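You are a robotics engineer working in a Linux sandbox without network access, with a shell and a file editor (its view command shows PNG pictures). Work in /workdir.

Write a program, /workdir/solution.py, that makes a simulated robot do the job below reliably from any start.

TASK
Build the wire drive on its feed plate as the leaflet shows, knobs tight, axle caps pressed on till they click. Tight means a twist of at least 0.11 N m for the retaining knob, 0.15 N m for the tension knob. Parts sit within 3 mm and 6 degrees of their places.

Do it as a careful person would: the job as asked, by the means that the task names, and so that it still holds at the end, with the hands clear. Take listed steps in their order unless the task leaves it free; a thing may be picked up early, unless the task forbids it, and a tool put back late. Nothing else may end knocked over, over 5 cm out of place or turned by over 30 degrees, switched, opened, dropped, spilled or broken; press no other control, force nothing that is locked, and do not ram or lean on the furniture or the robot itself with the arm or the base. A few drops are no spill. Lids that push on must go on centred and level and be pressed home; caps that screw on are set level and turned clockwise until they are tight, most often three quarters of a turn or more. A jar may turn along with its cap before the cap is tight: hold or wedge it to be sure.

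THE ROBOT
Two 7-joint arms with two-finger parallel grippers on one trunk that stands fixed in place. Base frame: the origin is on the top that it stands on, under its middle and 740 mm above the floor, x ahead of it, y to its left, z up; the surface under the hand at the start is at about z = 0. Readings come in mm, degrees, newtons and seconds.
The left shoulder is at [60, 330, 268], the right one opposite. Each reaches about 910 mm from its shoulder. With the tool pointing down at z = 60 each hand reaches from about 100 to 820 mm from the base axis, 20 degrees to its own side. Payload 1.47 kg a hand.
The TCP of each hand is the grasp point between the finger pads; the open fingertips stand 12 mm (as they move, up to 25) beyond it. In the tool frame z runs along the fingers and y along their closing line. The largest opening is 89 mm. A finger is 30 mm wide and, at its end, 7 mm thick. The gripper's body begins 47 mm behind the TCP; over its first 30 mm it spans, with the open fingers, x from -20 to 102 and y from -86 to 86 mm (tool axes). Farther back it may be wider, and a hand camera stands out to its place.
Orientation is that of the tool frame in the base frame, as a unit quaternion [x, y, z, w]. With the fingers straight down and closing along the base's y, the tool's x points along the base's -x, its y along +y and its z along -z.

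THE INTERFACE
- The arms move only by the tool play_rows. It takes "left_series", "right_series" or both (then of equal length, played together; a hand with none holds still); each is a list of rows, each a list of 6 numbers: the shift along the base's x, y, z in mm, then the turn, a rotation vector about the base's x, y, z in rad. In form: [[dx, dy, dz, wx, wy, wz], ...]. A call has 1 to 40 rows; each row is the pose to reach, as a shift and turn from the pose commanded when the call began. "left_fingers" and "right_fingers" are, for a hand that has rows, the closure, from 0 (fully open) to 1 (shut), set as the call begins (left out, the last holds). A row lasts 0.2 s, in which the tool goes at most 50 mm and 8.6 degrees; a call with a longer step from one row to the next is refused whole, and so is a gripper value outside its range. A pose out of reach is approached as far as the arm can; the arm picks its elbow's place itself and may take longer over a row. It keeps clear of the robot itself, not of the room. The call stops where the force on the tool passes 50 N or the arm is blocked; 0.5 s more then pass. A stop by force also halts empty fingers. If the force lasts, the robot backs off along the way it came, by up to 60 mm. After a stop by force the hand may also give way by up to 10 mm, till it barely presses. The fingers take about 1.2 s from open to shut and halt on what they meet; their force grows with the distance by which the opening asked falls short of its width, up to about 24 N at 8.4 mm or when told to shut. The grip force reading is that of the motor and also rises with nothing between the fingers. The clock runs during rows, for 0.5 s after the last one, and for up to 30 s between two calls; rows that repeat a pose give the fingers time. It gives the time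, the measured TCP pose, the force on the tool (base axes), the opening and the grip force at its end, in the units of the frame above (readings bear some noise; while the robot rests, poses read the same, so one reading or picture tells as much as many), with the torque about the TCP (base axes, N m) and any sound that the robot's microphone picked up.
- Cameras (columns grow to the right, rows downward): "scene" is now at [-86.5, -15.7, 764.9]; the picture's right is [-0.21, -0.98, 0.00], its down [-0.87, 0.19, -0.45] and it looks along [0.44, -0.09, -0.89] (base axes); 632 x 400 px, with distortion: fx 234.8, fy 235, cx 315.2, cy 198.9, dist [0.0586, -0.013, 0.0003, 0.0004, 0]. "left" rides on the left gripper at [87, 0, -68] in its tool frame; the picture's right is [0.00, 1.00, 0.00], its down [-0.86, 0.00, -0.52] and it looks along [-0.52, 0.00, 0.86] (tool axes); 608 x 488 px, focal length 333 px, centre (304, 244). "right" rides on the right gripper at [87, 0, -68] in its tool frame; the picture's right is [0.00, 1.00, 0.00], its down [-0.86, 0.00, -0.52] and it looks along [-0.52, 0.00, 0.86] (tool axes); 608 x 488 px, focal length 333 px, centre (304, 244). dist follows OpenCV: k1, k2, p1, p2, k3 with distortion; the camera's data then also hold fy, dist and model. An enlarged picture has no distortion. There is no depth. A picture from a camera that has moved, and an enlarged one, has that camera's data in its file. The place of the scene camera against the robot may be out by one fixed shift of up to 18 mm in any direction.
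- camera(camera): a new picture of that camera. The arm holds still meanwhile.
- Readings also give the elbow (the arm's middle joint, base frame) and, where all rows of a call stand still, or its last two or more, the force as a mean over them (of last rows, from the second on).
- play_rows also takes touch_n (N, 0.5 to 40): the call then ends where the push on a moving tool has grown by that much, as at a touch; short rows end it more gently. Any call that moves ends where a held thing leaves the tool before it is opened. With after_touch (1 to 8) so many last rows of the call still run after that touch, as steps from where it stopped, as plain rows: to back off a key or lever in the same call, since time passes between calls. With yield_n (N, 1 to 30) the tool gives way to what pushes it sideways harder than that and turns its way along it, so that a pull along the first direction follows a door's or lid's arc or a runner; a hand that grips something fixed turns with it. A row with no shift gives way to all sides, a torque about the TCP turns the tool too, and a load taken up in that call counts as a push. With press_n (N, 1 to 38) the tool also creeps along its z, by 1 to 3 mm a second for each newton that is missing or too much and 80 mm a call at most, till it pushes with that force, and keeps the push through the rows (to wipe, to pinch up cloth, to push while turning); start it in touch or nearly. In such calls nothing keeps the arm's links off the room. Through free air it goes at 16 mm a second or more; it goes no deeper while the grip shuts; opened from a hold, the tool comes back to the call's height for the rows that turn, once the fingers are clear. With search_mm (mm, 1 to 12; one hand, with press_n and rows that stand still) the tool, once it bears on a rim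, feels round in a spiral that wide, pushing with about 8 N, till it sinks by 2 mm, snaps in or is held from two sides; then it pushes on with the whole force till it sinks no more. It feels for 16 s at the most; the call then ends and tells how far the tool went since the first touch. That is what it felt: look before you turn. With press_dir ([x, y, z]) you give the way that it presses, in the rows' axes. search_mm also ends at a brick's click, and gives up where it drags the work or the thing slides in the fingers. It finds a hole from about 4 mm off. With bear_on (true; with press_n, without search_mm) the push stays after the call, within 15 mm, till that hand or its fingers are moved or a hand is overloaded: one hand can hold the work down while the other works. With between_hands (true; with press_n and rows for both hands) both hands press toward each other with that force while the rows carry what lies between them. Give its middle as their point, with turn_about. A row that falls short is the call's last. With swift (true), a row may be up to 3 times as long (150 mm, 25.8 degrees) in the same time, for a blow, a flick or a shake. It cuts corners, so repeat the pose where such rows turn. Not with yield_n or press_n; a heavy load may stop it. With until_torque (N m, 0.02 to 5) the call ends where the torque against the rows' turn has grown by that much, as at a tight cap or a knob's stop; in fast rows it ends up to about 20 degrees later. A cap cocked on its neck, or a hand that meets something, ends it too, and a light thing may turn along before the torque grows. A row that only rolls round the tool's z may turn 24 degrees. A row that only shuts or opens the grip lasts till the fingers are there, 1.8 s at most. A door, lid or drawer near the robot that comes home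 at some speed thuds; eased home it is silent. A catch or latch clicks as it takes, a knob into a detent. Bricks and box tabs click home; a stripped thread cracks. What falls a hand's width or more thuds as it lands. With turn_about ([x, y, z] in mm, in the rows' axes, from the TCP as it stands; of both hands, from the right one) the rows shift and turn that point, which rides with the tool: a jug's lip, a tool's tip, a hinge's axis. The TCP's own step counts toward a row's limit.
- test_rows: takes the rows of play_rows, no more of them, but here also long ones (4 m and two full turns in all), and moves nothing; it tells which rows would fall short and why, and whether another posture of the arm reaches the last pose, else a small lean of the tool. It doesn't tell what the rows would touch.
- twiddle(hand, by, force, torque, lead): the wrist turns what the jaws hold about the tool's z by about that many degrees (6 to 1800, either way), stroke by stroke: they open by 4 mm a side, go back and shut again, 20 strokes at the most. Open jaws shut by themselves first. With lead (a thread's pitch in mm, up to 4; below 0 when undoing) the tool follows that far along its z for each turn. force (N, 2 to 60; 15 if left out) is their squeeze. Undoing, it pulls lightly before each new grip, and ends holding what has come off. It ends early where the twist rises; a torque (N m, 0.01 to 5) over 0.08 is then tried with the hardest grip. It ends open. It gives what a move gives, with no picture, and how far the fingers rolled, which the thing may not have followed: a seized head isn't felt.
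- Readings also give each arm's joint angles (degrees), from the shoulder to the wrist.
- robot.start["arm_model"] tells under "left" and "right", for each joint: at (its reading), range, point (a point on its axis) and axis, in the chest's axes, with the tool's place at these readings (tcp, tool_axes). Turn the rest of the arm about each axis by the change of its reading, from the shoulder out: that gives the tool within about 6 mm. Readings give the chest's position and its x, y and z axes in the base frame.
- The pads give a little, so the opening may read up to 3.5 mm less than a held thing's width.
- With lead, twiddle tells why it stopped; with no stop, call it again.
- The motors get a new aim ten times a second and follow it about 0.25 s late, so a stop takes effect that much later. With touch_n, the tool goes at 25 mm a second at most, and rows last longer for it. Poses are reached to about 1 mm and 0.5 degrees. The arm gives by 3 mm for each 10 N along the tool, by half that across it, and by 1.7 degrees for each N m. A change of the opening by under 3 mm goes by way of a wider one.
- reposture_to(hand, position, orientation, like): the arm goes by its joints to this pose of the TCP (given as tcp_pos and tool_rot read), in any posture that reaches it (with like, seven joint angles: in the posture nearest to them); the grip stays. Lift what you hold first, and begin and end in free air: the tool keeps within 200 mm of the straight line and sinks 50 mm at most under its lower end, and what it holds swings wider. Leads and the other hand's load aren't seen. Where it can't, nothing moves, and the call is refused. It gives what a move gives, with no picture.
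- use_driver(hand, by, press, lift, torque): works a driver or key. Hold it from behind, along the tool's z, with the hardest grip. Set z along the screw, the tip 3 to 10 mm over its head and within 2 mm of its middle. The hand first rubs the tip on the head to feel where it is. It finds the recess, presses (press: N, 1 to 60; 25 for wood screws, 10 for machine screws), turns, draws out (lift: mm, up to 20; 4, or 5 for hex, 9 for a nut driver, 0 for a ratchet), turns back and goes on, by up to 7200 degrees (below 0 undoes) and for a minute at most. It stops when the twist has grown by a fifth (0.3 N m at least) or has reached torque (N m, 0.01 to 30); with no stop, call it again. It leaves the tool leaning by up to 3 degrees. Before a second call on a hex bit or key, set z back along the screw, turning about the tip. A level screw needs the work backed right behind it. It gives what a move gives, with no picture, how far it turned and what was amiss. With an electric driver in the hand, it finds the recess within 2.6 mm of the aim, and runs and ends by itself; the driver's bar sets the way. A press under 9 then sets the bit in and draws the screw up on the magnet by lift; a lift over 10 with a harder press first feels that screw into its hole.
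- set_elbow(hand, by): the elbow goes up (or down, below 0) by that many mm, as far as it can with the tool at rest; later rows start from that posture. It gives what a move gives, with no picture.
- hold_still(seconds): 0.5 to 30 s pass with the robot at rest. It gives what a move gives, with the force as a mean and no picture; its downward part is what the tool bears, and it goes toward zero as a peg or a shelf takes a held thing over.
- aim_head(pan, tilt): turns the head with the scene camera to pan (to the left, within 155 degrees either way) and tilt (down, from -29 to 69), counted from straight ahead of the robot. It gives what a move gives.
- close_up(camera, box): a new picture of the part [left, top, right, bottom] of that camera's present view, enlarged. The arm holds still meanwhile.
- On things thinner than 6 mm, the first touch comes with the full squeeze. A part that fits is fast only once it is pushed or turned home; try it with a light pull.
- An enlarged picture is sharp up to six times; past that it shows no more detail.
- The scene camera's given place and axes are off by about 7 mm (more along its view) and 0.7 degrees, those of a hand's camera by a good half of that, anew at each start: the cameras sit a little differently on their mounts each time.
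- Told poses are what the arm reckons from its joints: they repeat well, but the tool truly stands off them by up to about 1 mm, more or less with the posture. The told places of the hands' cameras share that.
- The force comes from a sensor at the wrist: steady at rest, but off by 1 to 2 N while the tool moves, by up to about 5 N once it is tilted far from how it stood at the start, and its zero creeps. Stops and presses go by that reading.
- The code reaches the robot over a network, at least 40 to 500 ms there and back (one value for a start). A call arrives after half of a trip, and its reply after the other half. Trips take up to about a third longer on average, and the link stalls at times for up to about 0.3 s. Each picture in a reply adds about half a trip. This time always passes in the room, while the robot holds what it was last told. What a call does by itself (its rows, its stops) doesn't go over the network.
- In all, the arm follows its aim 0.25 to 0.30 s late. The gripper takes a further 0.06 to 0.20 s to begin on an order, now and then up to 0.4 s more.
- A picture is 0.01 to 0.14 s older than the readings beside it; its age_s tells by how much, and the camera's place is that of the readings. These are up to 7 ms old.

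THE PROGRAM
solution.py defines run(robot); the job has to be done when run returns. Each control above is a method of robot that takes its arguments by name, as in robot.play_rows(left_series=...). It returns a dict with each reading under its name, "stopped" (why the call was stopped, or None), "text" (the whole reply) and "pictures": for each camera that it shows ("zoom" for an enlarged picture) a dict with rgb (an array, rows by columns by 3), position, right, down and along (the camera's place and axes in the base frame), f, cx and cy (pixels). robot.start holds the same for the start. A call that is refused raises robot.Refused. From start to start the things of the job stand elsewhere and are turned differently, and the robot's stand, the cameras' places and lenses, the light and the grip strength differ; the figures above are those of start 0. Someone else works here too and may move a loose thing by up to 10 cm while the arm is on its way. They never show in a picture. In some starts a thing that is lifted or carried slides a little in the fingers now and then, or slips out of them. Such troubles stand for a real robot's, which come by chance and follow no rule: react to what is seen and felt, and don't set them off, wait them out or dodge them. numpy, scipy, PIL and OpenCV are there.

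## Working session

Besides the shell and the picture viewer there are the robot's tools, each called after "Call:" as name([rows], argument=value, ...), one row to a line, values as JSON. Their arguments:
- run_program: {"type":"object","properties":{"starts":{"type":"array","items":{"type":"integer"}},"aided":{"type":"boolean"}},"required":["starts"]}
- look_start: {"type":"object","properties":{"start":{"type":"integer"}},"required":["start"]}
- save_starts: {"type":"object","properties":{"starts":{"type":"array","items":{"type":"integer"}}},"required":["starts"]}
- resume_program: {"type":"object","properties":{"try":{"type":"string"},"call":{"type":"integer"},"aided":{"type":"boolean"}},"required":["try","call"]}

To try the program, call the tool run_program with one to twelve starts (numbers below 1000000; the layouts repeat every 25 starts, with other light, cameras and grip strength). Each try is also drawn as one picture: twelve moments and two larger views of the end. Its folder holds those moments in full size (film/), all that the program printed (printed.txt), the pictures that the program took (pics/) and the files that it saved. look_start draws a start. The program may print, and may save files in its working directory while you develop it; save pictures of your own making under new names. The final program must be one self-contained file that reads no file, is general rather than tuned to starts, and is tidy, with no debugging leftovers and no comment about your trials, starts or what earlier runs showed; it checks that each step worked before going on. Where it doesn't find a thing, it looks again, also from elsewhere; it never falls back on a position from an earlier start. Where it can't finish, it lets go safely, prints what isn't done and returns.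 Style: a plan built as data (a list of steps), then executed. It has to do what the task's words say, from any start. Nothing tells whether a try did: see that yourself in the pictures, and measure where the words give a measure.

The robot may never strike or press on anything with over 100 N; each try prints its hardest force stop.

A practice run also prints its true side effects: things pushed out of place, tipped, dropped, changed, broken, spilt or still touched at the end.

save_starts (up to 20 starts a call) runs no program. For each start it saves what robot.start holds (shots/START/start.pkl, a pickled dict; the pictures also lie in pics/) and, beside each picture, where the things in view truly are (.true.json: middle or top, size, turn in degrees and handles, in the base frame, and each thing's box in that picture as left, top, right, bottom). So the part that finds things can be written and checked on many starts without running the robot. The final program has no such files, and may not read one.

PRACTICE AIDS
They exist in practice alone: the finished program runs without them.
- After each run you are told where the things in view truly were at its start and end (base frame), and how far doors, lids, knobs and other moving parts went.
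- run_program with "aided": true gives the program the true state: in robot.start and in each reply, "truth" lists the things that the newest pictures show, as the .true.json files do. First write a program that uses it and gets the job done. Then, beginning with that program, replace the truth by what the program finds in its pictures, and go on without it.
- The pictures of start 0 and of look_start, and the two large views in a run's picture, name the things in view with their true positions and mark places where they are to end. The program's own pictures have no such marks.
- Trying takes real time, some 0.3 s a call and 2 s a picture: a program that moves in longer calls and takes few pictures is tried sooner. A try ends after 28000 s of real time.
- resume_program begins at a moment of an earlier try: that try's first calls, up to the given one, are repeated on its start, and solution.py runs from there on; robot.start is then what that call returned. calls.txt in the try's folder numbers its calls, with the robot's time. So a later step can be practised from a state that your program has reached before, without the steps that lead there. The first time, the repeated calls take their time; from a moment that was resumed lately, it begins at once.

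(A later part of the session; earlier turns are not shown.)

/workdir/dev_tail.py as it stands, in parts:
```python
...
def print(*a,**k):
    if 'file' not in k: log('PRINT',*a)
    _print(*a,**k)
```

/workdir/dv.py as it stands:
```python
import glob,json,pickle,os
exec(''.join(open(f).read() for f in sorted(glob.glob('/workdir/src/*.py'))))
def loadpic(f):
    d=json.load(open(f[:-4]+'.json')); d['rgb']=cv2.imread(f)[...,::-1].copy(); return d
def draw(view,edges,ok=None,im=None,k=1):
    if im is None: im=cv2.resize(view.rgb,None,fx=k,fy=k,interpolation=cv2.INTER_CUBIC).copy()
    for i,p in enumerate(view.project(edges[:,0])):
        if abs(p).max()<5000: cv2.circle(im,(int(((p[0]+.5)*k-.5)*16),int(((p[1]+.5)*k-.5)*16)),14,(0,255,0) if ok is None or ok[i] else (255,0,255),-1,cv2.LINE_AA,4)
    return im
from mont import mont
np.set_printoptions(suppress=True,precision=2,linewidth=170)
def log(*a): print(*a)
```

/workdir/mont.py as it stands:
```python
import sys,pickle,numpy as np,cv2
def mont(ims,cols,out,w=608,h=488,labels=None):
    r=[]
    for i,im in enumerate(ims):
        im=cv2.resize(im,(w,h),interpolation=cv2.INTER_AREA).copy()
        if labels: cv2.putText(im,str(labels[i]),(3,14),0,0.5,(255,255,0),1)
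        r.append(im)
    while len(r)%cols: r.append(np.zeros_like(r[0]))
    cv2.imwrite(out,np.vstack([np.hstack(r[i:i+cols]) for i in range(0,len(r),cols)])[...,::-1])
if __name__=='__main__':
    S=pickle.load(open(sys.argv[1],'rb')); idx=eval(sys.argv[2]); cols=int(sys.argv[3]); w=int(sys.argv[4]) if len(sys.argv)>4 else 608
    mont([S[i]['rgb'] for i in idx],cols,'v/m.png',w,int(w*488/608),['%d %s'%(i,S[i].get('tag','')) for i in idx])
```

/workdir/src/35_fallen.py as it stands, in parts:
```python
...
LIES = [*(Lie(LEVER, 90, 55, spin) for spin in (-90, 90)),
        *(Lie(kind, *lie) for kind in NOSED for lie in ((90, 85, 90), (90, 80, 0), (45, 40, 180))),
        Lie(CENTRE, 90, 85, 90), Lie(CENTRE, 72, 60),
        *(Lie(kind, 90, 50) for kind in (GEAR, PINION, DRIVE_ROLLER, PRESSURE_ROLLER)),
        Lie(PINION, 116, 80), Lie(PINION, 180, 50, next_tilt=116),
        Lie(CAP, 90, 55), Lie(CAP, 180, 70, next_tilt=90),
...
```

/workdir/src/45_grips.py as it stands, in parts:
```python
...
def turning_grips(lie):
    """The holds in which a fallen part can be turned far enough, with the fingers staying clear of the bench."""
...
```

```bash
cd /workdir && for s in 4 6; do echo == $s; grep -n "TORTURE\|STAND\|PRINT\|IDENT\|FREE\|SHARP\|CHECK\|choice" runs/047_start$s/log.txt | sed 's/tilt \[[-0. ]*\]//g; s/IDENTIFY \(.\{60\}\).*/ID \1/' | cut -c1-130 | awk -v s=$s '(s==4 && NR>12 && NR<95) || (s==6 && NR>0)' | head -125; done
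```

```text
== 4
203:   SHARP 0.072 share 0.75
207:   choice left cost 3.8 grip 0.3 [425.66  44.08  27.29] yaw -3.00  [ 290.43 -199.23   77.29] yaw 89.87 
255:   choice right cost 4.3 grip 1.0 [ 369.12 -302.51   49.29] yaw -47.11  [270.18 -85.09  99.29] yaw 179.87 
274:TORTURE step 3: inlet guide on the wire-in side on drive roller [ 448. -339.    8.] uv [178. 198. -42.]
275:PRINT step 3: inlet guide on the wire-in side: torture
295:   ID inlet guide 3 [(90, 90, -53, 2087, 0.87), (90, 90, -52, 2087
296:   FREE gain 1.006 share 0.88 [0. 0. 0.] 88.0 [ 421.2 -260.4   -1.3]
297:   SHARP 0.072 share 0.87
298:STAND inlet guide  90 90 [ 421.23 -260.39    0.  ] yaw -52.50 
301:   choice left cost 4.3 grip 1.7 [ 421.23 -260.39   26.55] yaw 37.50 
307:   CHECK [0.5 0. ] 0.0 0.96
310:   CHECK [0.5 0. ] 0.0 0.88
327:   ID inlet guide 3 [(90, 90, 30, 2144, 0.89), (90, 90, 30, 2144, 
328:   SHARP 0.081 share 0.89
329:STAND inlet guide  90 90 [400.55  39.92   0.  ] yaw 30.00 
333:   choice left cost 2.2 grip 1.7 [400.55  39.92  26.55] yaw 120.00 
337:   CHECK [-0.5  0. ] 0.0 0.95
340:   CHECK [-1.  0.] 0.0 0.88
357:   ID inlet guide 3 [(90, 90, 30, 2142, 0.89), (90, 90, 30, 2142, 
358:   SHARP 0.073 share 0.89
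359:STAND inlet guide  90 90 [399.66  41.07   0.  ] yaw 30.00 
361:   choice left cost 2.2 grip 1.7 [399.66  41.07  26.55] yaw 120.00 
365:   CHECK [0. 0.] 0.0 0.97
368:   CHECK [-0.5  0.5] 0.0 0.89
385:   ID inlet guide 3 [(90, 90, 30, 2142, 0.89), (90, 90, 30, 2142, 
386:   SHARP 0.079 share 0.89
387:STAND inlet guide  90 90 [401.2   39.56   0.  ] yaw 30.00 
389:   choice left cost 2.2 grip 1.7 [401.2   39.56  26.55] yaw 120.00 
393:   CHECK [0. 0.] 0.0 0.95
396:   CHECK [-0.5  0.5] -1.5 0.89
413:   ID inlet guide 3 [(90, 90, 30, 2144, 0.89), (90, 90, 30, 2144, 
414:   SHARP 0.078 share 0.89
415:STAND inlet guide  90 90 [400.24  40.43   0.  ] yaw 30.00 
417:   choice left cost 2.2 grip 1.7 [400.24  40.43  26.55] yaw 120.00 
421:   CHECK [0.  0.5] 0.0 0.96
424:   CHECK [-0.5  0. ] 0.0 0.89
441:   ID inlet guide 3 [(90, 90, 30, 2138, 0.89), (90, 90, 30, 2138, 
442:   SHARP 0.077 share 0.89
443:STAND inlet guide  90 90 [400.52  39.93   0.  ] yaw 30.00 
445:   choice left cost 2.2 grip 1.7 [400.52  39.93  26.55] yaw 120.00 
449:   CHECK [0. 0.] 0.0 0.95
452:   CHECK [-0.5  0. ] 0.0 0.89
469:   ID inlet guide 3 [(90, 90, 30, 2154, 0.9), (90, 90, 30, 2154, 0
470:   SHARP 0.079 share 0.90
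471:STAND inlet guide  90 90 [400.53  40.14   0.  ] yaw 30.00 
473:   choice left cost 2.2 grip 1.7 [400.53  40.14  26.55] yaw 120.00 
477:   CHECK [-0.5  0. ] 0.0 0.95
480:   CHECK [-0.5  0. ] 0.0 0.89
497:   ID inlet guide 3 [(90, 90, 30, 2133, 0.89), (90, 90, 30, 2133, 
498:   SHARP 0.081 share 0.89
499:STAND inlet guide  90 90 [399.89  39.82   0.  ] yaw 30.00 
501:   choice left cost 2.2 grip 1.7 [399.89  39.82  26.55] yaw 120.00 
505:   CHECK [ 0.  -0.5] 0.0 0.95
508:   CHECK [-0.5  0. ] 0.0 0.88
525:   ID inlet guide 3 [(90, 90, 30, 2152, 0.89), (90, 90, 30, 2152, 
526:   SHARP 0.078 share 0.89
527:PRINT step 3: inlet guide on the wire-in side: there is no good hold on the inlet guide
530:STAND inlet guide  90 90 [399.74  40.71   0.  ] yaw 30.00 
532:   choice left cost 2.2 grip 1.7 [399.74  40.71  26.55] yaw 120.00 
536:   CHECK [0. 0.] 1.5 0.96
539:   CHECK [-0.5  0. ] 0.0 0.89
556:   ID inlet guide 3 [(90, 90, 30, 2139, 0.89), (90, 90, 30, 2139, 
557:   SHARP 0.078 share 0.89
558:STAND inlet guide  90 90 [400.04  39.59   0.  ] yaw 30.00 
560:   choice left cost 2.2 grip 1.7 [400.04  39.59  26.55] yaw 120.00 
564:   CHECK [0. 0.] 0.0 0.96
567:   CHECK [-0.5  0.5] 0.0 0.89
584:   ID inlet guide 3 [(90, 90, 30, 2136, 0.89), (90, 90, 30, 2136, 
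585:   SHARP 0.073 share 0.89
586:STAND inlet guide  90 90 [400.3   40.06   0.  ] yaw 30.00 
588:   choice left cost 2.2 grip 1.7 [400.3   40.06  26.55] yaw 120.00 
592:   CHECK [-0.5  0. ] 0.0 0.96
595:   CHECK [-0.5  0. ] 0.0 0.89
612:   ID inlet guide 3 [(90, 90, 30, 2117, 0.88), (90, 90, 30, 2117, 
613:   SHARP 0.075 share 0.88
614:STAND inlet guide  90 90 [400.72  40.07   0.  ] yaw 30.00 
616:   choice left cost 2.2 grip 1.7 [400.72  40.07  26.55] yaw 120.00 
620:   CHECK [0. 0.] 0.0 0.95
623:   CHECK [ 0. -1.] 0.0 0.87
640:   ID inlet guide 3 [(90, 90, 30, 2143, 0.89), (90, 90, 30, 2143, 
641:   SHARP 0.080 share 0.89
642:STAND inlet guide  90 90 [400.18  40.21   0.  ] yaw 30.00 
== 6
86:   choice left cost 3.5 grip 1.8 [345.13  15.77  29.05] yaw 103.06 tilt [-1.58  6.8 ]
110:   choice left cost 3.8 grip 0.3 [296.42 340.45  27.29] yaw 179.96  [290.96 178.52  77.29] yaw -89.87 
159:   choice left cost 8.3 grip 4.8 [150.22  94.24  29.05] yaw 89.38 tilt [0.08 6.98]
183:   choice left cost 3.1 grip 0.3 [344.38 339.32  27.29] yaw -179.90  [291.14 100.32  77.29] yaw -89.87 
220:   choice left cost 3.5 grip 1.0 [496.13 192.21  49.29] yaw 42.10  [270.38 214.37  99.29] yaw -179.87 
255:   choice left cost 1.3 grip 0.0 [185.48 -79.02  42.22] yaw 75.00  [270.55 139.37  92.22] yaw 90.13 
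290:   choice left cost 3.4 grip 0.0 [466.44  59.33  42.22] yaw 41.20  [270.73  64.37  92.22] yaw 90.13 
308:TORTURE step 3: outlet guide on the torch side on axle cap [464.  -5.   7.] uv [145. 213. -43.]
309:PRINT step 3: outlet guide on the torch side: torture
329:   ID outlet guide 3 [(90, 0, -59, 1755, 0.85), (90, 0, 121, 1755,
330:   FREE gain 1.010 share 0.88 [ 0.   0.  -0.8] 91.0 [477.4 -41.5  -1.1]
331:   SHARP 0.084 share 0.85
332:STAND outlet guide  90 0 [477.58 -41.32   0.  ] yaw -59.25 
338:   choice right cost 5.9 grip 4.1 [471.13 -30.48  31.84] yaw -59.25 tilt [ 14.65 -24.62]
343:   CHECK [ 0.  -1.5] -3.0 0.87
346:   CHECK [ 0. -1.] 0.0 0.9
364:   ID outlet guide 3 [(0, 0, -61, 1587, 0.83), (0, 0, -61, 1587, 0
365:   SHARP 0.070 share 0.83
369:   choice left cost 4.4 grip 1.3 [ 221.66 -212.75   49.29] yaw 29.25  [265.73  64.36  99.29] yaw -179.87 
411:   choice left cost 7.8 grip 0.0 [245.01 -74.6   26.28] yaw 114.00  [249.58 171.33  76.28] yaw 90.13 
455:   choice right cost 8.0 grip 1.1 [168.64 283.28  30.05] yaw 150.00 tilt [-6.05  3.49]
482:   choice right cost 7.5 grip 0.0 [240.3  -99.3   26.28] yaw -130.18  [249.73 107.33  76.28] yaw -89.87 
500:TORTURE step 4: carrier gear on the torch side on drive roller [418. -35.   8.] uv [175. 166. -42.]
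501:PRINT step 4: carrier gear on the torch side: torture
516:   ID carrier gear 3 [(90, 0.0, 164, 2064, 0.75), (90, 0.0, -17, 2
517:   FREE gain 1.622 share 0.86 [0.5 0.2 1.5] 4.0 [414.9 -34.5  14.7]
518:   SHARP 0.198 share 0.86
520:STAND carrier gear perched 4 121 [414.89 -34.48  14.75] yaw -124.19 
524:   choice right cost 4.3 grip 1.6 [414.89 -34.48  41.02] yaw 87.11 
528:   CHECK [ 0. -1.] 3.0 0.92
531:   CHECK [0. 0.] 0.0 0.9
548:   ID carrier gear 3 [(0, 0, 0, 3264, 0.91), (90, 0.0, 173, 1083, 
549:   SHARP 0.193 share 0.91
551:   choice right cost 7.5 grip 0.0 [239.93 -99.32  26.28] yaw -130.00  [249.73 107.33  76.28] yaw -89.87 
596:   choice right cost 3.4 grip 0.3 [404.71 231.78  38.3 ] yaw -122.00  [227.43 136.06  88.3 ] yaw -139.87 
614:TORTURE step 4: motor pinion on drive roller [425. -53.   8.] uv [192. 174. -42.]
615:PRINT step 4: motor pinion: torture
637:   ID motor pinion 3 [(180, 0.0, 0, 724, 0.46), (90, 0.0, -20, 670
638:   FREE gain 1.312 share 0.55 [-1.2  0.  16. ] 2.0 [425.5 -53.3  15.5]
639:   SHARP 0.153 share 0.55
641:STAND motor pinion perched 2 36 [425.52 -53.32  15.46] yaw -33.48 
643:   choice right cost 4.4 grip 1.6 [425.52 -53.32  42.23] yaw 92.52 
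647:   CHECK [0.5 0. ] 6.0 0.59
650:   CHECK [0. 0.] 25.5 0.64
667:   ID motor pinion 3 [(0, 0, 0, 2404, 0.85), (116, 0.0, -178, 1737
668:   SHARP 0.159 share 0.85
670:   choice right cost 3.1 grip 0.0 [ 240.18 -100.4    38.3 ] yaw -130.00  [231.25 139.28  88.3 ] yaw -89.87 
705:   choice right cost 8.0 grip 0.0 [412.35 -49.75  27.18] yaw -138.00  [249.58 171.33  87.18] yaw -89.87 
723:TORTURE step 5: drive roller on the wire-in side on pressure roller [ 532. -141.    8.] uv [281. 280. -42.]
724:PRINT step 5: drive roller on the wire-in side: torture
740:   ID drive roller 3 [(0, 0, 0, 2659, 0.7), (90, 0.0, 23, 2594, 0.
741:   FREE gain 1.452 share 0.98 [ 1.2  2.  10.8] 42.0 [ 533.4 -135.3   -0.5]
742:   SHARP 0.059 share 0.98
744:STAND drive roller perched 42 124 [ 533.37 -135.32    0.  ] yaw -115.82 
748:   choice right cost 2.4 grip 1.6 [ 533.37 -135.32   26.18] yaw -115.82 
752:   CHECK [0.  0.5] -6.0 0.96
755:   CHECK [0. 0.] -3.0 0.98
772:   ID drive roller 3 [(0, 0, 0, 4127, 0.97), (90, 0.0, -3, 1559, 0
773:   SHARP 0.067 share 0.97
775:   choice right cost 8.0 grip 0.0 [ 235.07 -101.92   27.18] yaw -130.00  [249.58 171.33  87.18] yaw -89.87 
814:   choice left cost 8.9 grip 0.0 [521.81 457.83  27.18] yaw 180.00  [249.73 107.33  87.18] yaw 90.13 
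854:   choice left cost 3.5 grip 1.0 [146.26   3.75  31.68] yaw 74.00  [299.98 171.44  91.68] yaw -179.87 
894:   choice left cost 4.2 grip 1.0 [ 514.58 -165.55   31.68] yaw 34.00  [300.13 107.44  91.68] yaw -179.87 
931:   choice left cost 2.1 grip 0.0 [456.57   3.79  28.3 ] yaw 134.00  [290.98 171.42 105.3 ] yaw 80.13 
949:TORTURE step 7: axle cap on the wire-in side on gear guard [453. 349.  15.] uv [-210.  202.  -35.]
950:PRINT step 7: axle cap on the wire-in side: torture
969:   ID axle cap 3 [(90, 0.0, 65, 319, 0.59), (90, 0.0, 65, 319, 0.5
970:   FREE gain 1.064 share 0.59 [-0.2 -1.2  2.3] 8.0 [460.9 365.7   3.1]
971:   SHARP 0.085 share 0.59
973:   choice left cost 2.6 grip 0.8 [235.59 404.68  30.06] yaw -160.00 tilt [-6.56 -2.39]
1004:   ID axle cap 3 [(0, 0, 0, 958, 0.87), (180, 0.0, 0, 885, 0.87), 
1005:   SHARP 0.078 share 0.87
1009:   choice right cost 2.6 grip 0.0 [ 200.93 -119.82   28.3 ] yaw -119.88  [290.98 171.42 105.3 ] yaw -99.87 
1044:STAND axle cap  90 0 [461.18 366.93   0.  ] yaw 65.25 
1050:   choice left cost 1.7 grip 0.0 [472.53 339.45  37.29] yaw 120.63 
1062:PRINT step 7: axle cap on the torch side: the fingers met something beside the gear guard
1069:STAND axle cap  90 0 [461.18 366.93   0.  ] yaw 65.25 
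1073:   choice left cost 7.3 grip 6.3 [455.99 355.68  29.69] yaw 65.25 tilt [4.17 9.04]
1077:   CHECK [-16. -14.] 36.0 0.88
1078:PRINT step 7: axle cap on the torch side: the axle cap is not where it was
1094:   ID axle cap 3 [(90, 0.0, 105, 539, 0.75), (90, 0.0, 105, 539, 0
1095:   FREE gain 1.006 share 0.76 [ 0. -0. -0.] 93.0 [445.8 353.   -0.3]
1096:   SHARP 0.052 share 0.75
1097:STAND axle cap  90 0 [445.76 353.     0.  ] yaw 105.00 
1099:   choice left cost 0.5 grip 0.0 [446.19 410.45  37.29] yaw 117.10 
1121:STAND axle cap  90 0 [445.76 353.     0.  ] yaw 105.00 
1123:   choice left cost 7.7 grip 6.3 [448.97 341.03  29.69] yaw 105.00 tilt [-2.58  9.61]
1127:   CHECK [-0.5  0. ] 0.0 0.88
1130:   CHECK [0. 0.] 0.0 0.89
1147:   ID axle cap 3 [(0, 0, 0, 975, 0.88), (180, 0.0, 0, 901, 0.88), 
1148:   SHARP 0.084 share 0.88
1150:   choice left cost 1.9 grip 0.0 [398.67 342.13  28.3 ] yaw -140.00  [291.13 107.42 105.3 ] yaw 100.13 
1187:   choice left cost 1.8 grip 0.0 [342.46 468.27  30.11] yaw -158.00  [249.58 171.33 106.11] yaw 150.13 
1245:   choice left cost 4.3 grip 2.2 [  76.87 -219.17   34.07] yaw -128.00 tilt [-12.06 -15.44]
1266:   choice left cost 2.6 grip 0.0 [280.11 400.51  30.11] yaw -160.14  [249.73 107.33 106.11] yaw -149.87 
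1284:TORTURE step 8: retaining knob on the torch side on gear guard [ 188. -110.   15.] uv [249. -64. -35.]
1285:PRINT step 8: retaining knob on the torch side: torture
1303:   ID retaining knob 3 [(180, 0.0, 0, 1926, 0.87), (0, 0, 0, 1852,
1304:   FREE gain 1.016 share 0.89 [-0.   0.2 -1. ] 179.0 [146.2 -45.   -1.2]
1305:   SHARP 0.150 share 0.87
1306:STAND retaining knob  180 0 [146.23 -45.27   0.  ] yaw -0.00 
1310:   choice right cost 7.0 grip 6.6 [156.81 -45.27  31.07] yaw 180.00 tilt [-19.6   0. ]
1315:   CHECK [0.5 0.5] 0.0 0.83
1318:   CHECK [0.5 0.5] 0.0 0.86
1335:   ID retaining knob 3 [(90, 0.0, -56, 1566, 0.81), (90, 0.0, -56,
1336:   SHARP 0.129 share 0.81
1337:STAND retaining knob  90 0 [403.76 -63.09   0.  ] yaw -55.50 
1341:   choice right cost 6.2 grip 5.7 [397.89 -54.56  32.51] yaw -55.50 tilt [ 5.64 -8.2 ]
1345:   CHECK [-0.5  1. ] -6.0 0.78
1348:   CHECK [0.  0.5] -9.0 0.77
1365:   ID retaining knob 3 [(0, 0, 0, 1954, 0.87), (180, 0.0, 0, 1806,
1366:   SHARP 0.142 share 0.87
1368:   choice right cost 1.7 grip 0.0 [401.25 -60.16  30.11] yaw -140.00  [249.73 107.33 106.11] yaw -149.87 
1427:   choice right cost 1.2 grip 0.0 [ 344.6  -177.62   53.21] yaw -148.00  [290.85 228.52 113.21] yaw -149.87 
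1487:   choice left cost 4.0 grip 1.5 [ 79.79 493.89  56.34] yaw -100.00 tilt [ -2.41 -13.65]
1510:   choice left cost 1.3 grip 0.0 [300.07 401.53  53.21] yaw -160.11  [291.26  50.32 113.21] yaw 150.13 
1528:TORTURE step 9: tension knob on the torch side on gear guard [ 176. -101.   15.] uv [240. -76. -35.]
1529:PRINT step 9: tension knob on the torch side: torture
1547:   ID tension knob 3 [(90, 0.0, -180, 1831, 0.82), (90, 0.0, -178,
1548:   FREE gain 1.006 share 0.82 [0.  0.  0.5] 90.0 [ 62.9 -24.7   0.6]
1549:   SHARP 0.108 share 0.82
1550:STAND tension knob  90 0 [ 62.91 -24.71   0.  ] yaw -180.00 
1554:   choice right cost 8.8 grip 4.3 [ 79.52 -24.71  31.84] yaw -180.00 tilt [-28.65  -0.  ]
1558:   CHECK [-2.  0.] 1.5 0.79
1561:   CHECK [-1. -1.] 7.5 0.77
```

```bash
cd /workdir && grep -n "TORTURE\|STAND\|PRINT\|choice\|IDENT" runs/047_start4/log.txt | sed 's/tilt \[[-0. ]*\]//g; s/IDENTIFY \(.\{40\}\).*/ID \1/' | cut -c1-130 | awk -F: '$1>900' | uniq -f1 | head -70; cat > t_t.py <<'EOF'
from dv import *
for lie in LIES:
    G=turning_grips(lie); print(lie.name,lie.tilt,lie.spin,len(G),[(g.lean,g.width,round(g.cost,1)) for g in G][:8])
EOF
python3 t_t.py | cut -c1-200
```

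```text
923:   ID inlet guide 3 [(90, 90, 30, 2147, 0.89),
925:STAND inlet guide  90 90 [401.24  38.8    0.  ] yaw 30.00 
927:   choice left cost 2.2 grip 1.7 [401.24  38.8   26.55] yaw 120.00 
951:   ID inlet guide 3 [(90, 90, 31, 2135, 0.89),
953:STAND inlet guide  90 90 [400.46  39.99   0.  ] yaw 30.75 
955:   choice left cost 2.2 grip 1.7 [400.46  39.99  26.55] yaw 120.75 
979:   ID inlet guide 3 [(90, 90, 30, 2141, 0.89),
981:PRINT step 3: inlet guide on the wire-in side: there is no good hold on the inlet guide
1026:   ID inlet guide 3 [(90, 90, 30, 2142, 0.89),
1029:STAND inlet guide  90 90 [399.65  39.48   0.  ] yaw 30.00 
1033:   choice right cost 2.3 grip 1.7 [399.65  39.48  26.55] yaw 120.00 
1057:   ID inlet guide 3 [(90, 90, 119, 2129, 0.88)
1059:STAND inlet guide  90 90 [419.83 -40.07   0.  ] yaw 119.25 
1061:   choice right cost 5.2 grip 4.7 [428.94 -56.34  31.9 ] yaw 119.25 tilt [-14.  25.]
1085:   ID inlet guide 3 [(0, 0, 1, 1686, 0.83), (0
1090:   choice right cost 3.8 grip 0.0 [420.51 -19.33  42.22] yaw -178.50  [270.18 -85.09  92.22] yaw 89.87 
1130:   choice right cost 2.9 grip 0.0 [ 276.13 -308.86   42.22] yaw -125.00  [ 270.01 -160.09   92.22] yaw -90.13 
1148:TORTURE step 3: centre guide on tension knob [356. 155.  20.] uv [-316.  104.  -30.]
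1149:PRINT step 3: centre guide: torture
1170:   ID centre guide 3 [(90, 90, 49, 1865, 0.84)
1173:STAND centre guide  90 90 [ 469.6  -100.39    0.  ] yaw 48.75 
1177:   choice right cost 2.3 grip 1.7 [ 469.6  -100.39   26.55] yaw 138.75 
1201:   ID centre guide 3 [(90, 90, -60, 1852, 0.83
1203:STAND centre guide  90 90 [421.16 -39.9    0.  ] yaw -60.00 
1205:   choice right cost 5.2 grip 4.7 [411.84 -23.75  31.9 ] yaw -60.00 tilt [ 14.32 -24.81]
1229:   ID centre guide 3 [(0, 0, 1, 1437, 0.77), (
1232:   choice right cost 1.3 grip 0.0 [419.83 -20.08  42.22] yaw -179.25  [ 270.01 -160.09   92.22] yaw -90.13 
1267:   choice right cost 4.2 grip 1.0 [ 274.63 -463.02   49.29] yaw -75.69  [ 269.85 -235.09   99.29] yaw 179.87 
1285:TORTURE step 3: outlet guide on the torch side on tension knob [ 323. -285.   20.] uv [125.  72. -30.]
1286:PRINT step 3: outlet guide on the torch side: torture
1327:   ID outlet guide 3 [(90, 90, -7, 2154, 0.89)
1330:STAND outlet guide  90 90 [ 267.17 -273.42    0.  ] yaw -6.75 
1331:PRINT step 3: outlet guide on the torch side: there is no way to hold the outlet guide
1334:STAND outlet guide  90 90 [ 267.17 -273.42    0.  ] yaw -6.75 
1335:PRINT step 3: outlet guide on the torch side: there is no way to hold the outlet guide
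1338:STAND outlet guide  90 90 [ 267.17 -273.42    0.  ] yaw -6.75 
1339:PRINT step 3: outlet guide on the torch side: there is no way to hold the outlet guide
1396:   ID outlet guide 3 [(45, 180, -105, 76, 0.11
1407:   ID outlet guide 3 [(0, 0, 49, 176, 0.19), (
1442:   ID outlet guide 3 [(90, 90, -6, 1489, 0.79)
1445:STAND outlet guide  90 90 [ 266.97 -273.07    0.  ] yaw -6.00 
1446:PRINT step 3: outlet guide on the torch side: there is no way to hold the outlet guide
1449:STAND outlet guide  90 90 [ 266.97 -273.07    0.  ] yaw -6.00 
1450:PRINT step 3: outlet guide on the torch side: there is no way to hold the outlet guide
1453:STAND outlet guide  90 90 [ 266.97 -273.07    0.  ] yaw -6.00 
1454:PRINT step 3: outlet guide on the torch side: there is no way to hold the outlet guide
1457:STAND outlet guide  90 90 [ 266.97 -273.07    0.  ] yaw -6.00 
1458:PRINT step 3: outlet guide on the torch side: there is no way to hold the outlet guide
1513:   ID outlet guide 3 [(45, 180, -104, 73, 0.1)
1524:   ID outlet guide 3 [(0, 0, 49, 164, 0.18), (
1558:   ID outlet guide 3 [(90, 90, -6, 1510, 0.8),
1561:STAND outlet guide  90 90 [ 266.99 -273.35    0.  ] yaw -6.00 
1562:PRINT step 3: outlet guide on the torch side: there is no way to hold the outlet guide
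1565:STAND outlet guide  90 90 [ 266.99 -273.35    0.  ] yaw -6.00 
1566:PRINT step 3: outlet guide on the torch side: there is no way to hold the outlet guide
1569:STAND outlet guide  90 90 [ 266.99 -273.35    0.  ] yaw -6.00 
1570:PRINT step 3: outlet guide on the torch side: there is no way to hold the outlet guide
1573:STAND outlet guide  90 90 [ 266.99 -273.35    0.  ] yaw -6.00 
1574:PRINT step 3: outlet guide on the torch side: there is no way to hold the outlet guide
1629:   ID outlet guide 3 [(45, 180, -106, 73, 0.1)
1640:   ID outlet guide 3 [(0, 0, 52, 157, 0.18), (
1675:   ID outlet guide 3 [(90, 90, -7, 1510, 0.8),
1678:STAND outlet guide  90 90 [ 267.14 -273.29    0.  ] yaw -6.75 
1679:PRINT step 3: outlet guide on the torch side: there is no way to hold the outlet guide
1682:STAND outlet guide  90 90 [ 267.14 -273.29    0.  ] yaw -6.75 
1683:PRINT step 3: outlet guide on the torch side: there is no way to hold the outlet guide
1684:PRINT Stopping: step 3: outlet guide on the torch side failed 14 times
1687:PRINT Not done: step 3: outlet guide on the torch side; step 4: carrier gear on the wire-in side; step 4: carrier gear on the
pressure lever 90 -90 12 [(0, 10, np.float64(6.0)), (0, 10, np.float64(6.1)), (0, 10, np.float64(6.3)), (-10, 10, np.float64(5.7)), (-10, 10, np.float64(5.8)), (-10, 10, np.float64(5.9)), (-20, 10, np
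pressure lever 90 90 12 [(0, 10, np.float64(6.0)), (0, 10, np.float64(6.1)), (0, 10, np.float64(6.3)), (-10, 10, np.float64(5.7)), (-10, 10, np.float64(5.8)), (-10, 10, np.float64(5.9)), (-20, 10, np.
inlet guide 90 90 3 [(-30, 16, np.float64(4.7)), (-30, 16, np.float64(5.0)), (-30, 16, np.float64(5.3))]
inlet guide 90 0 6 [(-20, 12, np.float64(4.5)), (-20, 12, np.float64(4.6)), (-20, 12, np.float64(4.6)), (-30, 12, np.float64(4.1)), (-30, 12, np.float64(4.2)), (-30, 12, np.float64(4.2))]
inlet guide 45 180 12 [(0, 12, np.float64(2.2)), (0, 12, np.float64(2.2)), (0, 12, np.float64(2.2)), (-10, 12, np.float64(2.7)), (-10, 12, np.float64(2.7)), (-10, 12, np.float64(2.8)), (-20, 12, np.fl
outlet guide 90 90 3 [(-30, 16, np.float64(4.7)), (-30, 16, np.float64(5.0)), (-30, 16, np.float64(5.3))]
outlet guide 90 0 6 [(-20, 12, np.float64(4.5)), (-20, 12, np.float64(4.6)), (-20, 12, np.float64(4.6)), (-30, 12, np.float64(4.1)), (-30, 12, np.float64(4.2)), (-30, 12, np.float64(4.2))]
outlet guide 45 180 12 [(0, 12, np.float64(2.2)), (0, 12, np.float64(2.2)), (0, 12, np.float64(2.2)), (-10, 12, np.float64(2.7)), (-10, 12, np.float64(2.7)), (-10, 12, np.float64(2.8)), (-20, 12, np.f
centre guide 90 90 3 [(-30, 16, np.float64(4.7)), (-30, 16, np.float64(5.0)), (-30, 16, np.float64(5.3))]
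centre guide 72 0.0 12 [(0, 12, np.float64(3.3)), (0, 12, np.float64(3.4)), (0, 12, np.float64(3.4)), (-10, 12, np.float64(2.8)), (-10, 12, np.float64(2.8)), (-10, 12, np.float64(2.9)), (-20, 12, np.f
carrier gear 90 0.0 12 [(0, 39, np.float64(7.6)), (0, 39, np.float64(7.7)), (0, 39, np.float64(7.8)), (-10, 39, np.float64(6.8)), (-10, 39, np.float64(7.3)), (-10, 39, np.float64(7.3)), (-20, 39, np.f
motor pinion 90 0.0 12 [(0, 33, np.float64(7.2)), (0, 33, np.float64(7.5)), (0, 18, np.float64(7.5)), (-10, 33, np.float64(6.5)), (-10, 33, np.float64(6.6)), (-10, 33, np.float64(6.7)), (-20, 33, np.f
drive roller 90 0.0 12 [(0, 40, np.float64(6.4)), (0, 40, np.float64(6.5)), (0, 40, np.float64(6.5)), (-10, 40, np.float64(5.9)), (-10, 40, np.float64(6.1)), (-10, 40, np.float64(6.1)), (-20, 40, np.f
pressure roller 90 0.0 12 [(0, 40, np.float64(6.4)), (0, 40, np.float64(6.5)), (0, 40, np.float64(6.5)), (-10, 40, np.float64(5.9)), (-10, 40, np.float64(6.1)), (-10, 40, np.float64(6.1)), (-20, 40, n
motor pinion 116 0.0 6 [(-20, 33, np.float64(9.0)), (-20, 33, np.float64(9.1)), (-20, 33, np.float64(9.1)), (-30, 33, np.float64(8.6)), (-30, 33, np.float64(8.7)), (-30, 33, np.float64(8.9))]
motor pinion 180 0.0 12 [(0, 33, np.float64(4.0)), (0, 33, np.float64(4.0)), (0, 33, np.float64(4.0)), (-10, 33, np.float64(3.9)), (-10, 33, np.float64(3.9)), (-10, 33, np.float64(4.0)), (-20, 33, np.
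axle cap 90 0.0 6 [(0, 18, np.float64(7.1)), (0, 18, np.float64(7.2)), (0, 18, np.float64(7.2)), (-10, 18, np.float64(6.3)), (-10, 18, np.float64(6.6)), (-10, 18, np.float64(7.6))]
axle cap 180 0.0 3 [(-10, 18, np.float64(8.1)), (-10, 18, np.float64(8.1)), (-10, 18, np.float64(9.3))]
retaining knob 90 0.0 12 [(0, 27, np.float64(6.3)), (0, 27, np.float64(6.4)), (0, 27, np.float64(6.6)), (-10, 27, np.float64(5.7)), (-10, 27, np.float64(5.9)), (-10, 27, np.float64(5.9)), (-20, 27, np
retaining knob 180 0.0 6 [(-20, 27, np.float64(6.6)), (-20, 27, np.float64(6.9)), (-20, 27, np.float64(7.4)), (-30, 27, np.float64(7.9)), (-30, 27, np.float64(8.6)), (-30, 27, np.float64(8.9))]
tension knob 90 0.0 3 [(-30, 24, np.float64(4.2)), (-30, 24, np.float64(4.3)), (-30, 24, np.float64(4.3))]
tension knob 180 0.0 9 [(-10, 24, np.float64(5.9)), (-10, 24, np.float64(6.3)), (-10, 24, np.float64(6.4)), (-20, 16, np.float64(5.9)), (-20, 24, np.float64(6.1)), (-20, 16, np.float64(6.4)), (-30, 16
gear guard 90 -90 12 [(0, 24, np.float64(6.4)), (0, 24, np.float64(6.6)), (0, 24, np.float64(6.6)), (-10, 24, np.float64(6.0)), (-10, 24, np.float64(6.1)), (-10, 24, np.float64(6.1)), (-20, 24, np.flo
gear guard 180 -90 12 [(0, 24, np.float64(6.0)), (0, 24, np.float64(6.2)), (0, 24, np.float64(6.2)), (-10, 84, np.float64(7.9)), (-10, 84, np.float64(8.0)), (-10, 84, np.float64(8.0)), (-20, 84, np.fl
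gear guard 44 90 12 [(0, 24, np.float64(2.9)), (0, 24, np.float64(3.2)), (0, 24, np.float64(3.4)), (-10, 24, np.float64(3.9)), (-10, 24, np.float64(4.4)), (-10, 24, np.float64(5.0)), (-20, 24, np.floa
```

```bash
cd /workdir && sed -n 405,490p runs/047_start5/log.txt | cut -c1-150 | grep -v "measure\|test_rows" | head -70; cat t_re.py | head -40; ls runs/047_start5/*.pkl; sed -n 1,110p src/10_vision.py
```

```text
#245 t486 r637  left 11 [-154.9 -133.6    0.7] {} -> [310.4, 42.8, 145.5] F [-0.2, 0.3, -1.2] Mz 0.0 J 42 -10 6 142 1 48 -42 w 38.9  
#246 t487 r639  left 1 [0. 0. 0.] {'left_fingers': 0.38} -> [310.5, 42.7, 145.5] F [-0.1, 0.1, -0.3] Mz -0.01 J 42 -10 6 142 1 48 -42 w 55.1  
TORTURE step 4: carrier gear on the wire-in side on plate [311.  43.  50.] uv [-53.   9.   0.]
PRINT step 4: carrier gear on the wire-in side: torture
#247 t488 r640  left 1 [0. 0. 0.] {'left_fingers': 0.34} -> [310.5, 42.8, 145.4] F [0.0, 0.0, -0.4] Mz 0.0 J 42 -10 6 142 1 48 -42 w 58.0  
#248 t490 r641  left 3 [-0.  -0.1 10.3] {} -> [310.1, 42.6, 155.8] F [0.0, 0.2, -0.2] Mz 0.0 J 46 -11 3 142 0 50 -41 w 58.0  
#249 t493 r644  left 13 [151.8 130.8  74.9] {'left_fingers': 0.0} -> [462.0, 173.6, 231.2] F [0.0, 0.1, -0.4] Mz -0.02 J 25 -18 -4 139 -2 43 2 w 88.7 
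#250 camera left
   SUSPECTS carrier gear []
#251 t498 r651  left 18 [-0.2  0.2 -0.2] {'left_fingers': 0.0} -> [461.8, 173.4, 230.2] F [0.2, 0.2, 0.0] Mz 0.01 J 39 -1 -24 117 12 73 -130 w 88.7  
#252 camera left
   SUSPECTS carrier gear []
#253 t506 r663  left 33 [0.  0.3 0.3] {'left_fingers': 0.0} -> [462.1, 174.1, 230.7] F [-0.1, -0.1, -0.4] Mz -0.02 J 12 -1 16 116 -13 73 131 w 88.7  
#254 camera left
   SUSPECTS carrier gear []
#255 t516 r674  left 40 [-885.9  284.8  100.1] {} -> [-423.7, 457.9, 330.4] F [-0.2, 0.4, -0.3] Mz 0.01 J -97 15 -77 94 14 83 -11 w 88.7  
#256 t518 r676 reposture_to left 0  {'hand': 'left'} -> [-422.8, 458.4, 329.6] F [-0.2, 0.3, -0.3] Mz 0.0 J -159 4 -7 96 1 80 -1 w 88.7  
#258 t525 r682  right 29 [ 829.1 -329.4  -52. ] {'right_fingers': 0.0} -> [406.6, -788.0, 277.2] F [0.0, -0.6, -0.4] Mz 0.0 J -88 16 41 95 -12 65 8 w 
#259 t532 r688  right 29 [ 55.4 962.5 -47.9] {'right_fingers': 0.0} -> [461.0, 174.7, 229.7] F [1.3, -0.6, -0.2] Mz 0.05 J 6 38 62 89 -41 60 24 w 88.7
#260 camera right
   SUSPECTS carrier gear []
#261 t535 r694  right 8 [-159.4 -183.3   -0.4] {'right_fingers': 0.0} -> [302.2, -9.0, 229.4] F [1.2, -0.1, -0.9] Mz 0.04 J -68 40 128 142 -41 56 32 w
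#262 camera right
   SUSPECTS carrier gear []
   SUSPECTS carrier gear []
#263 t540 r702  right 18 [-0.5 -0.1  0.1] {'right_fingers': 0.0} -> [301.5, -8.9, 229.5] F [0.2, 0.0, 0.1] Mz -0.01 J -79 8 140 122 -17 74 135 w 88.7 
#264 camera right
   SUSPECTS carrier gear []
   SUSPECTS carrier gear []
#265 t548 r713  right 33 [ 0.2 -0.1 -0.1] {'right_fingers': 0.0} -> [301.7, -9.1, 229.1] F [-0.1, -0.6, -0.7] Mz -0.02 J -35 64 109 120 -43 90 -83 w 8
#266 camera right
   SUSPECTS carrier gear []
   SUSPECTS carrier gear []
#267 t555 r722  right 24 [ -21.2 -716.    52.3] {} -> [279.8, -725.4, 281.8] F [0.2, -0.1, 0.1] Mz 0.0 J -141 65 115 113 -54 94 -16 w 88.7  
#268 t560 r728  right 24 [-703.4  266.3   47.6] {} -> [-423.2, -458.6, 328.6] F [0.3, -0.1, -0.3] Mz -0.01 J -176 103 173 93 -146 168 25 w 88.7  
REFUSED reposture_to it found no way there; nothing moved
#270 t566 r734  left 23 [773.3 222.  -51.5] {'left_fingers': 0.0} -> [351.0, 680.1, 277.5] F [-0.2, 0.3, 0.0] Mz -0.01 J -98 -15 44 122 12 62 -10 w 88
#271 t571 r737  left 23 [ -49.7 -689.9  -46.7] {'left_fingers': 0.0} -> [300.5, -9.3, 231.2] F [0.0, 0.3, -0.3] Mz -0.01 J -16 -47 60 138 50 63 -38 w 
#272 camera left
   SUSPECTS carrier gear []
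   SUSPECTS carrier gear []
#273 t579 r746  left 23 [-13.  738.   51.9] {} -> [288.5, 727.6, 283.8] F [-0.3, 0.1, -0.4] Mz -0.01 J -104 -12 40 120 9 63 -7 w 88.7  
#274 t585 r751  left 23 [-712.4 -268.7   46.6] {} -> [-424.5, 459.8, 329.7] F [-0.2, 0.3, 0.0] Mz 0.0 J -154 4 -12 95 1 80 -1 w 88.7  
REFUSED reposture_to it found no way there; nothing moved
#276 t587 r755  right 1 [0. 0. 0.] {'right_fingers': 0.47} -> [-423.1, -458.9, 328.6] F [-0.1, -0.1, -0.3] Mz -0.01 J -176 103 173 93 -146 168 25 w 47
   choice right cost 8.7 grip 0.0 [ 560.05 -371.62   26.28] yaw 178.00 tilt [ 0. -0.] [300.57  22.66  76.28] yaw -90.04 tilt [-0. -0.]
from sv import *
import dv,time
def pics(run): return sorted((f for f in glob.glob(f'/workdir/runs/{run}/pics/*.png') if '/000_' not in f),key=lambda f:int(os.path.basename(f).split('_')[0]))
def num(f): return int(os.path.basename(f).split('_')[0])
def side_of(f,job=None):
    return 'right' in os.path.basename(f)
def rebuild(run):
    """job state after the survey, from the pictures of a final-build run"""
    st={'pics':{s:loadpic(f'/workdir/runs/{run}/pics/000_{s}.png') for s in('left','right')}}
    job=Job(Fake(st)); fs=pics(run)
    fs=fs[:next(i for i,f in enumerate(fs) if 'zoom' in f)-1]
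    vs=[View(loadpic(f),job.arms[side_of(f)].camera) for f in fs]
    job.plate=find_plate(vs[:8])
    for v in vs[:8]: job.bench.add(v)
    job.leaflet=job.bench.find_leaflet(job.plate)
    for arm in job.arms:
        cv=[v for v in vs[8:] if v.camera is arm.camera and abs(v.tool[2,3]-165)<5]
        if r:=calibrate(cv,job.plate): arm.camera.mount,arm.plate=r; job.plate=arm.plate
    job.take_stock(vs)
    return job,vs
if __name__=='__main__':
    import sys
    for run in sys.argv[1:]:
        job,vs=rebuild(run)
        print(run,len(vs),len(job.loose),[(p.kind.name[-6:],p.place[:2].round().tolist(),round(yaw_of(p.pose)),round(p.score,2)) for p in job.loose if p.kind in BARS])
        st=dict(pics=job.robot.start['pictures'],plate=job.plate,leaflet=job.leaflet,wood=job.bench.wood,loose=[(KINDS.index(p.kind),p.pose,p.score,p.nose) for p in job.loose],done=[],arms=[(a.camera.mount,a.camera.wood,a.plate) for a in job.arms])
        pickle.dump(st,open(f'/workdir/runs/{run}/state00.pkl','wb'))
runs/047_start5/state00.pkl
runs/047_start5/state01.pkl
runs/047_start5/state02.pkl
runs/047_start5/state03.pkl
runs/047_start5/state04.pkl
runs/047_start5/state05.pkl
runs/047_start5/state06.pkl
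# ---------------------------------------------------------------- pictures

OTHER, WOOD, RED, ORANGE, YELLOW, GREEN, BLUE, LIGHT, DARK, SHADE, KNOWN = range(11)


@dataclass
class Camera:
    """What has been learnt about a hand camera."""
    mount: np.ndarray = field(default_factory=lambda: np.zeros(6))    # its correction: shift and turn in its own axes
    wood: np.ndarray = field(default_factory=lambda: np.array([0.28, -0.37, 4.75]))    # the bench's log colour in it


def classify(image, camera):
    """Names each pixel's colour, judged against the wood of the bench."""
    red, green, blue = cv2.split(np.log(image + 8))
    tint = np.dstack([red - green, blue - green, green])
    woody = (np.abs(tint - (0.3, -0.39, 4.8)) < (0.15, 0.17, 0.8)).all(2)
    if woody.mean() > 0.08:
        camera.wood = np.median(tint[woody][::7], axis=0)
    a, b, light = cv2.split((tint - camera.wood - (-0.23, 0.31, 0)).astype(np.float32))
    strength, hue = np.hypot(a, b), np.degrees(np.arctan2(b, a))
    tests = {WOOD: np.hypot(a - 0.23, b + 0.31) < 0.14,
             RED: (np.abs(hue) < 22) & (strength > 0.4),
             ORANGE: (hue > -61) & (hue <= -22) & (strength > 0.64),
             YELLOW: ((hue > -112) & (hue <= -61)
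                      & ((strength > 0.64) | ((strength > 0.2) & (light > 0.2) & (hue < -74)))),
             GREEN: (hue > -175) & (hue <= -112) & (strength > 0.3),
             BLUE: (hue > 100) & (hue < 170) & (strength > 0.28),
             LIGHT: (strength < 0.2) & (light >= -0.05),
             DARK: (strength < 0.2) & (light < -0.05)}
    return np.select(list(tests.values()), list(tests), OTHER).astype(np.uint8)


class View:
    """A picture from a hand camera, with the fingers that stand in it."""

    def __init__(self, picture, camera, opening=FULL_OPENING):
        self.rgb = np.ascontiguousarray(np.asarray(picture["rgb"])[..., :3])
        self.smooth = cv2.GaussianBlur(self.rgb.astype(np.float32), (0, 0), 0.8)
        self.colours = classify(self.smooth, camera)
        self.f = float(picture["f"])
        self.centre = np.array([picture["cx"], picture["cy"]], float) - 0.5
        axes = np.column_stack([picture["right"], picture["down"], picture["along"]])
        self.told = frame(picture["position"], Rotation.from_matrix(axes).as_matrix())
        self.tool = self.told @ np.linalg.inv(CAMERA_IN_TOOL)
        self.fingers = placed(fingers(opening, 1.0), self.tool)
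        self.camera = camera
        self.fields = {}

    def pose(self, mount=None):
        return self.told @ twist(self.camera.mount if mount is None else mount)

    @property
    def eye(self):
        return self.pose()[:3, 3]

    def project(self, points, mount=None):
        pose = self.pose(mount)
        local = (np.asarray(points, float) - pose[:3, 3]) @ pose[:3, :3]
        return self.centre + self.f * local[..., :2] / np.maximum(local[..., 2:], 1.0)

    def on_level(self, pixels, z):
        """Where the rays through these pixels meet the height z."""
        pose = self.pose()
        rays = (np.asarray(pixels, float) - self.centre) / self.f @ pose[:3, :2].T + pose[:3, 2]
        return pose[:3, 3] + rays * ((z - pose[2, 3]) / np.minimum(rays[..., 2:], -1e-3))

    def scale(self, point):
        """Pixels per mm at this point."""
        pose = self.pose()
        return self.f / max((np.asarray(point) - pose[:3, 3]) @ pose[:3, 2], 1.0)

    def inside(self, pixels, margin=0.0):
        size = np.array(self.rgb.shape[1::-1]) - 1
        return ((pixels >= margin) & (pixels <= size - margin)).all(-1)

    def sees(self, points, solids=()):
        return self.inside(self.project(points), 3) & ~hidden(self.fingers + list(solids), points, self.eye)

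    def colour_at(self, points):
        pixels = np.round(self.project(points)).astype(int)
        inside = self.inside(pixels)
        pixels[~inside] = 0
        return np.where(inside, self.colours[pixels[..., 1], pixels[..., 0]], OTHER)

    def silhouette(self, solids):
        mask, pose = np.zeros(self.colours.shape, np.uint8), self.pose()
        for solid in solids:
            points = solid.skin(solid.radius / 2 if solid.radius else 60.0)
            points = points[(points - pose[:3, 3]) @ pose[:3, 2] > 8]
            if len(points) > 2:
                hull = cv2.convexHull(np.round(self.project(points) * 4).astype(np.int32))
                cv2.fillConvexPoly(mask, hull, 1, shift=2)
        return mask > 0

    def directions(self, shrink):
        if shrink not in self.fields:
            small = cv2.resize(self.rgb, None, fx=shrink, fy=shrink, interpolation=cv2.INTER_AREA)
            self.fields[shrink] = np.pad(direction_field(small), FIELD_BORDER)
        return self.fields[shrink]

    def sample(self, pixels, image=None):
        image = self.smooth if image is None else image
        flat = np.asarray(pixels, np.float32).reshape(-1, 2)
        padded = np.pad(flat, ((0, -len(flat) % 256 or 256), (0, 0))).reshape(-1, 256, 2)
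        out = cv2.remap(image, padded, None, cv2.INTER_LINEAR, borderMode=cv2.BORDER_REPLICATE)
        return out.reshape((-1,) + image.shape[2:])[:len(flat)].reshape(np.shape(pixels)[:-1] + image.shape[2:])


def edge_normals(view, edges, mount=None):
```

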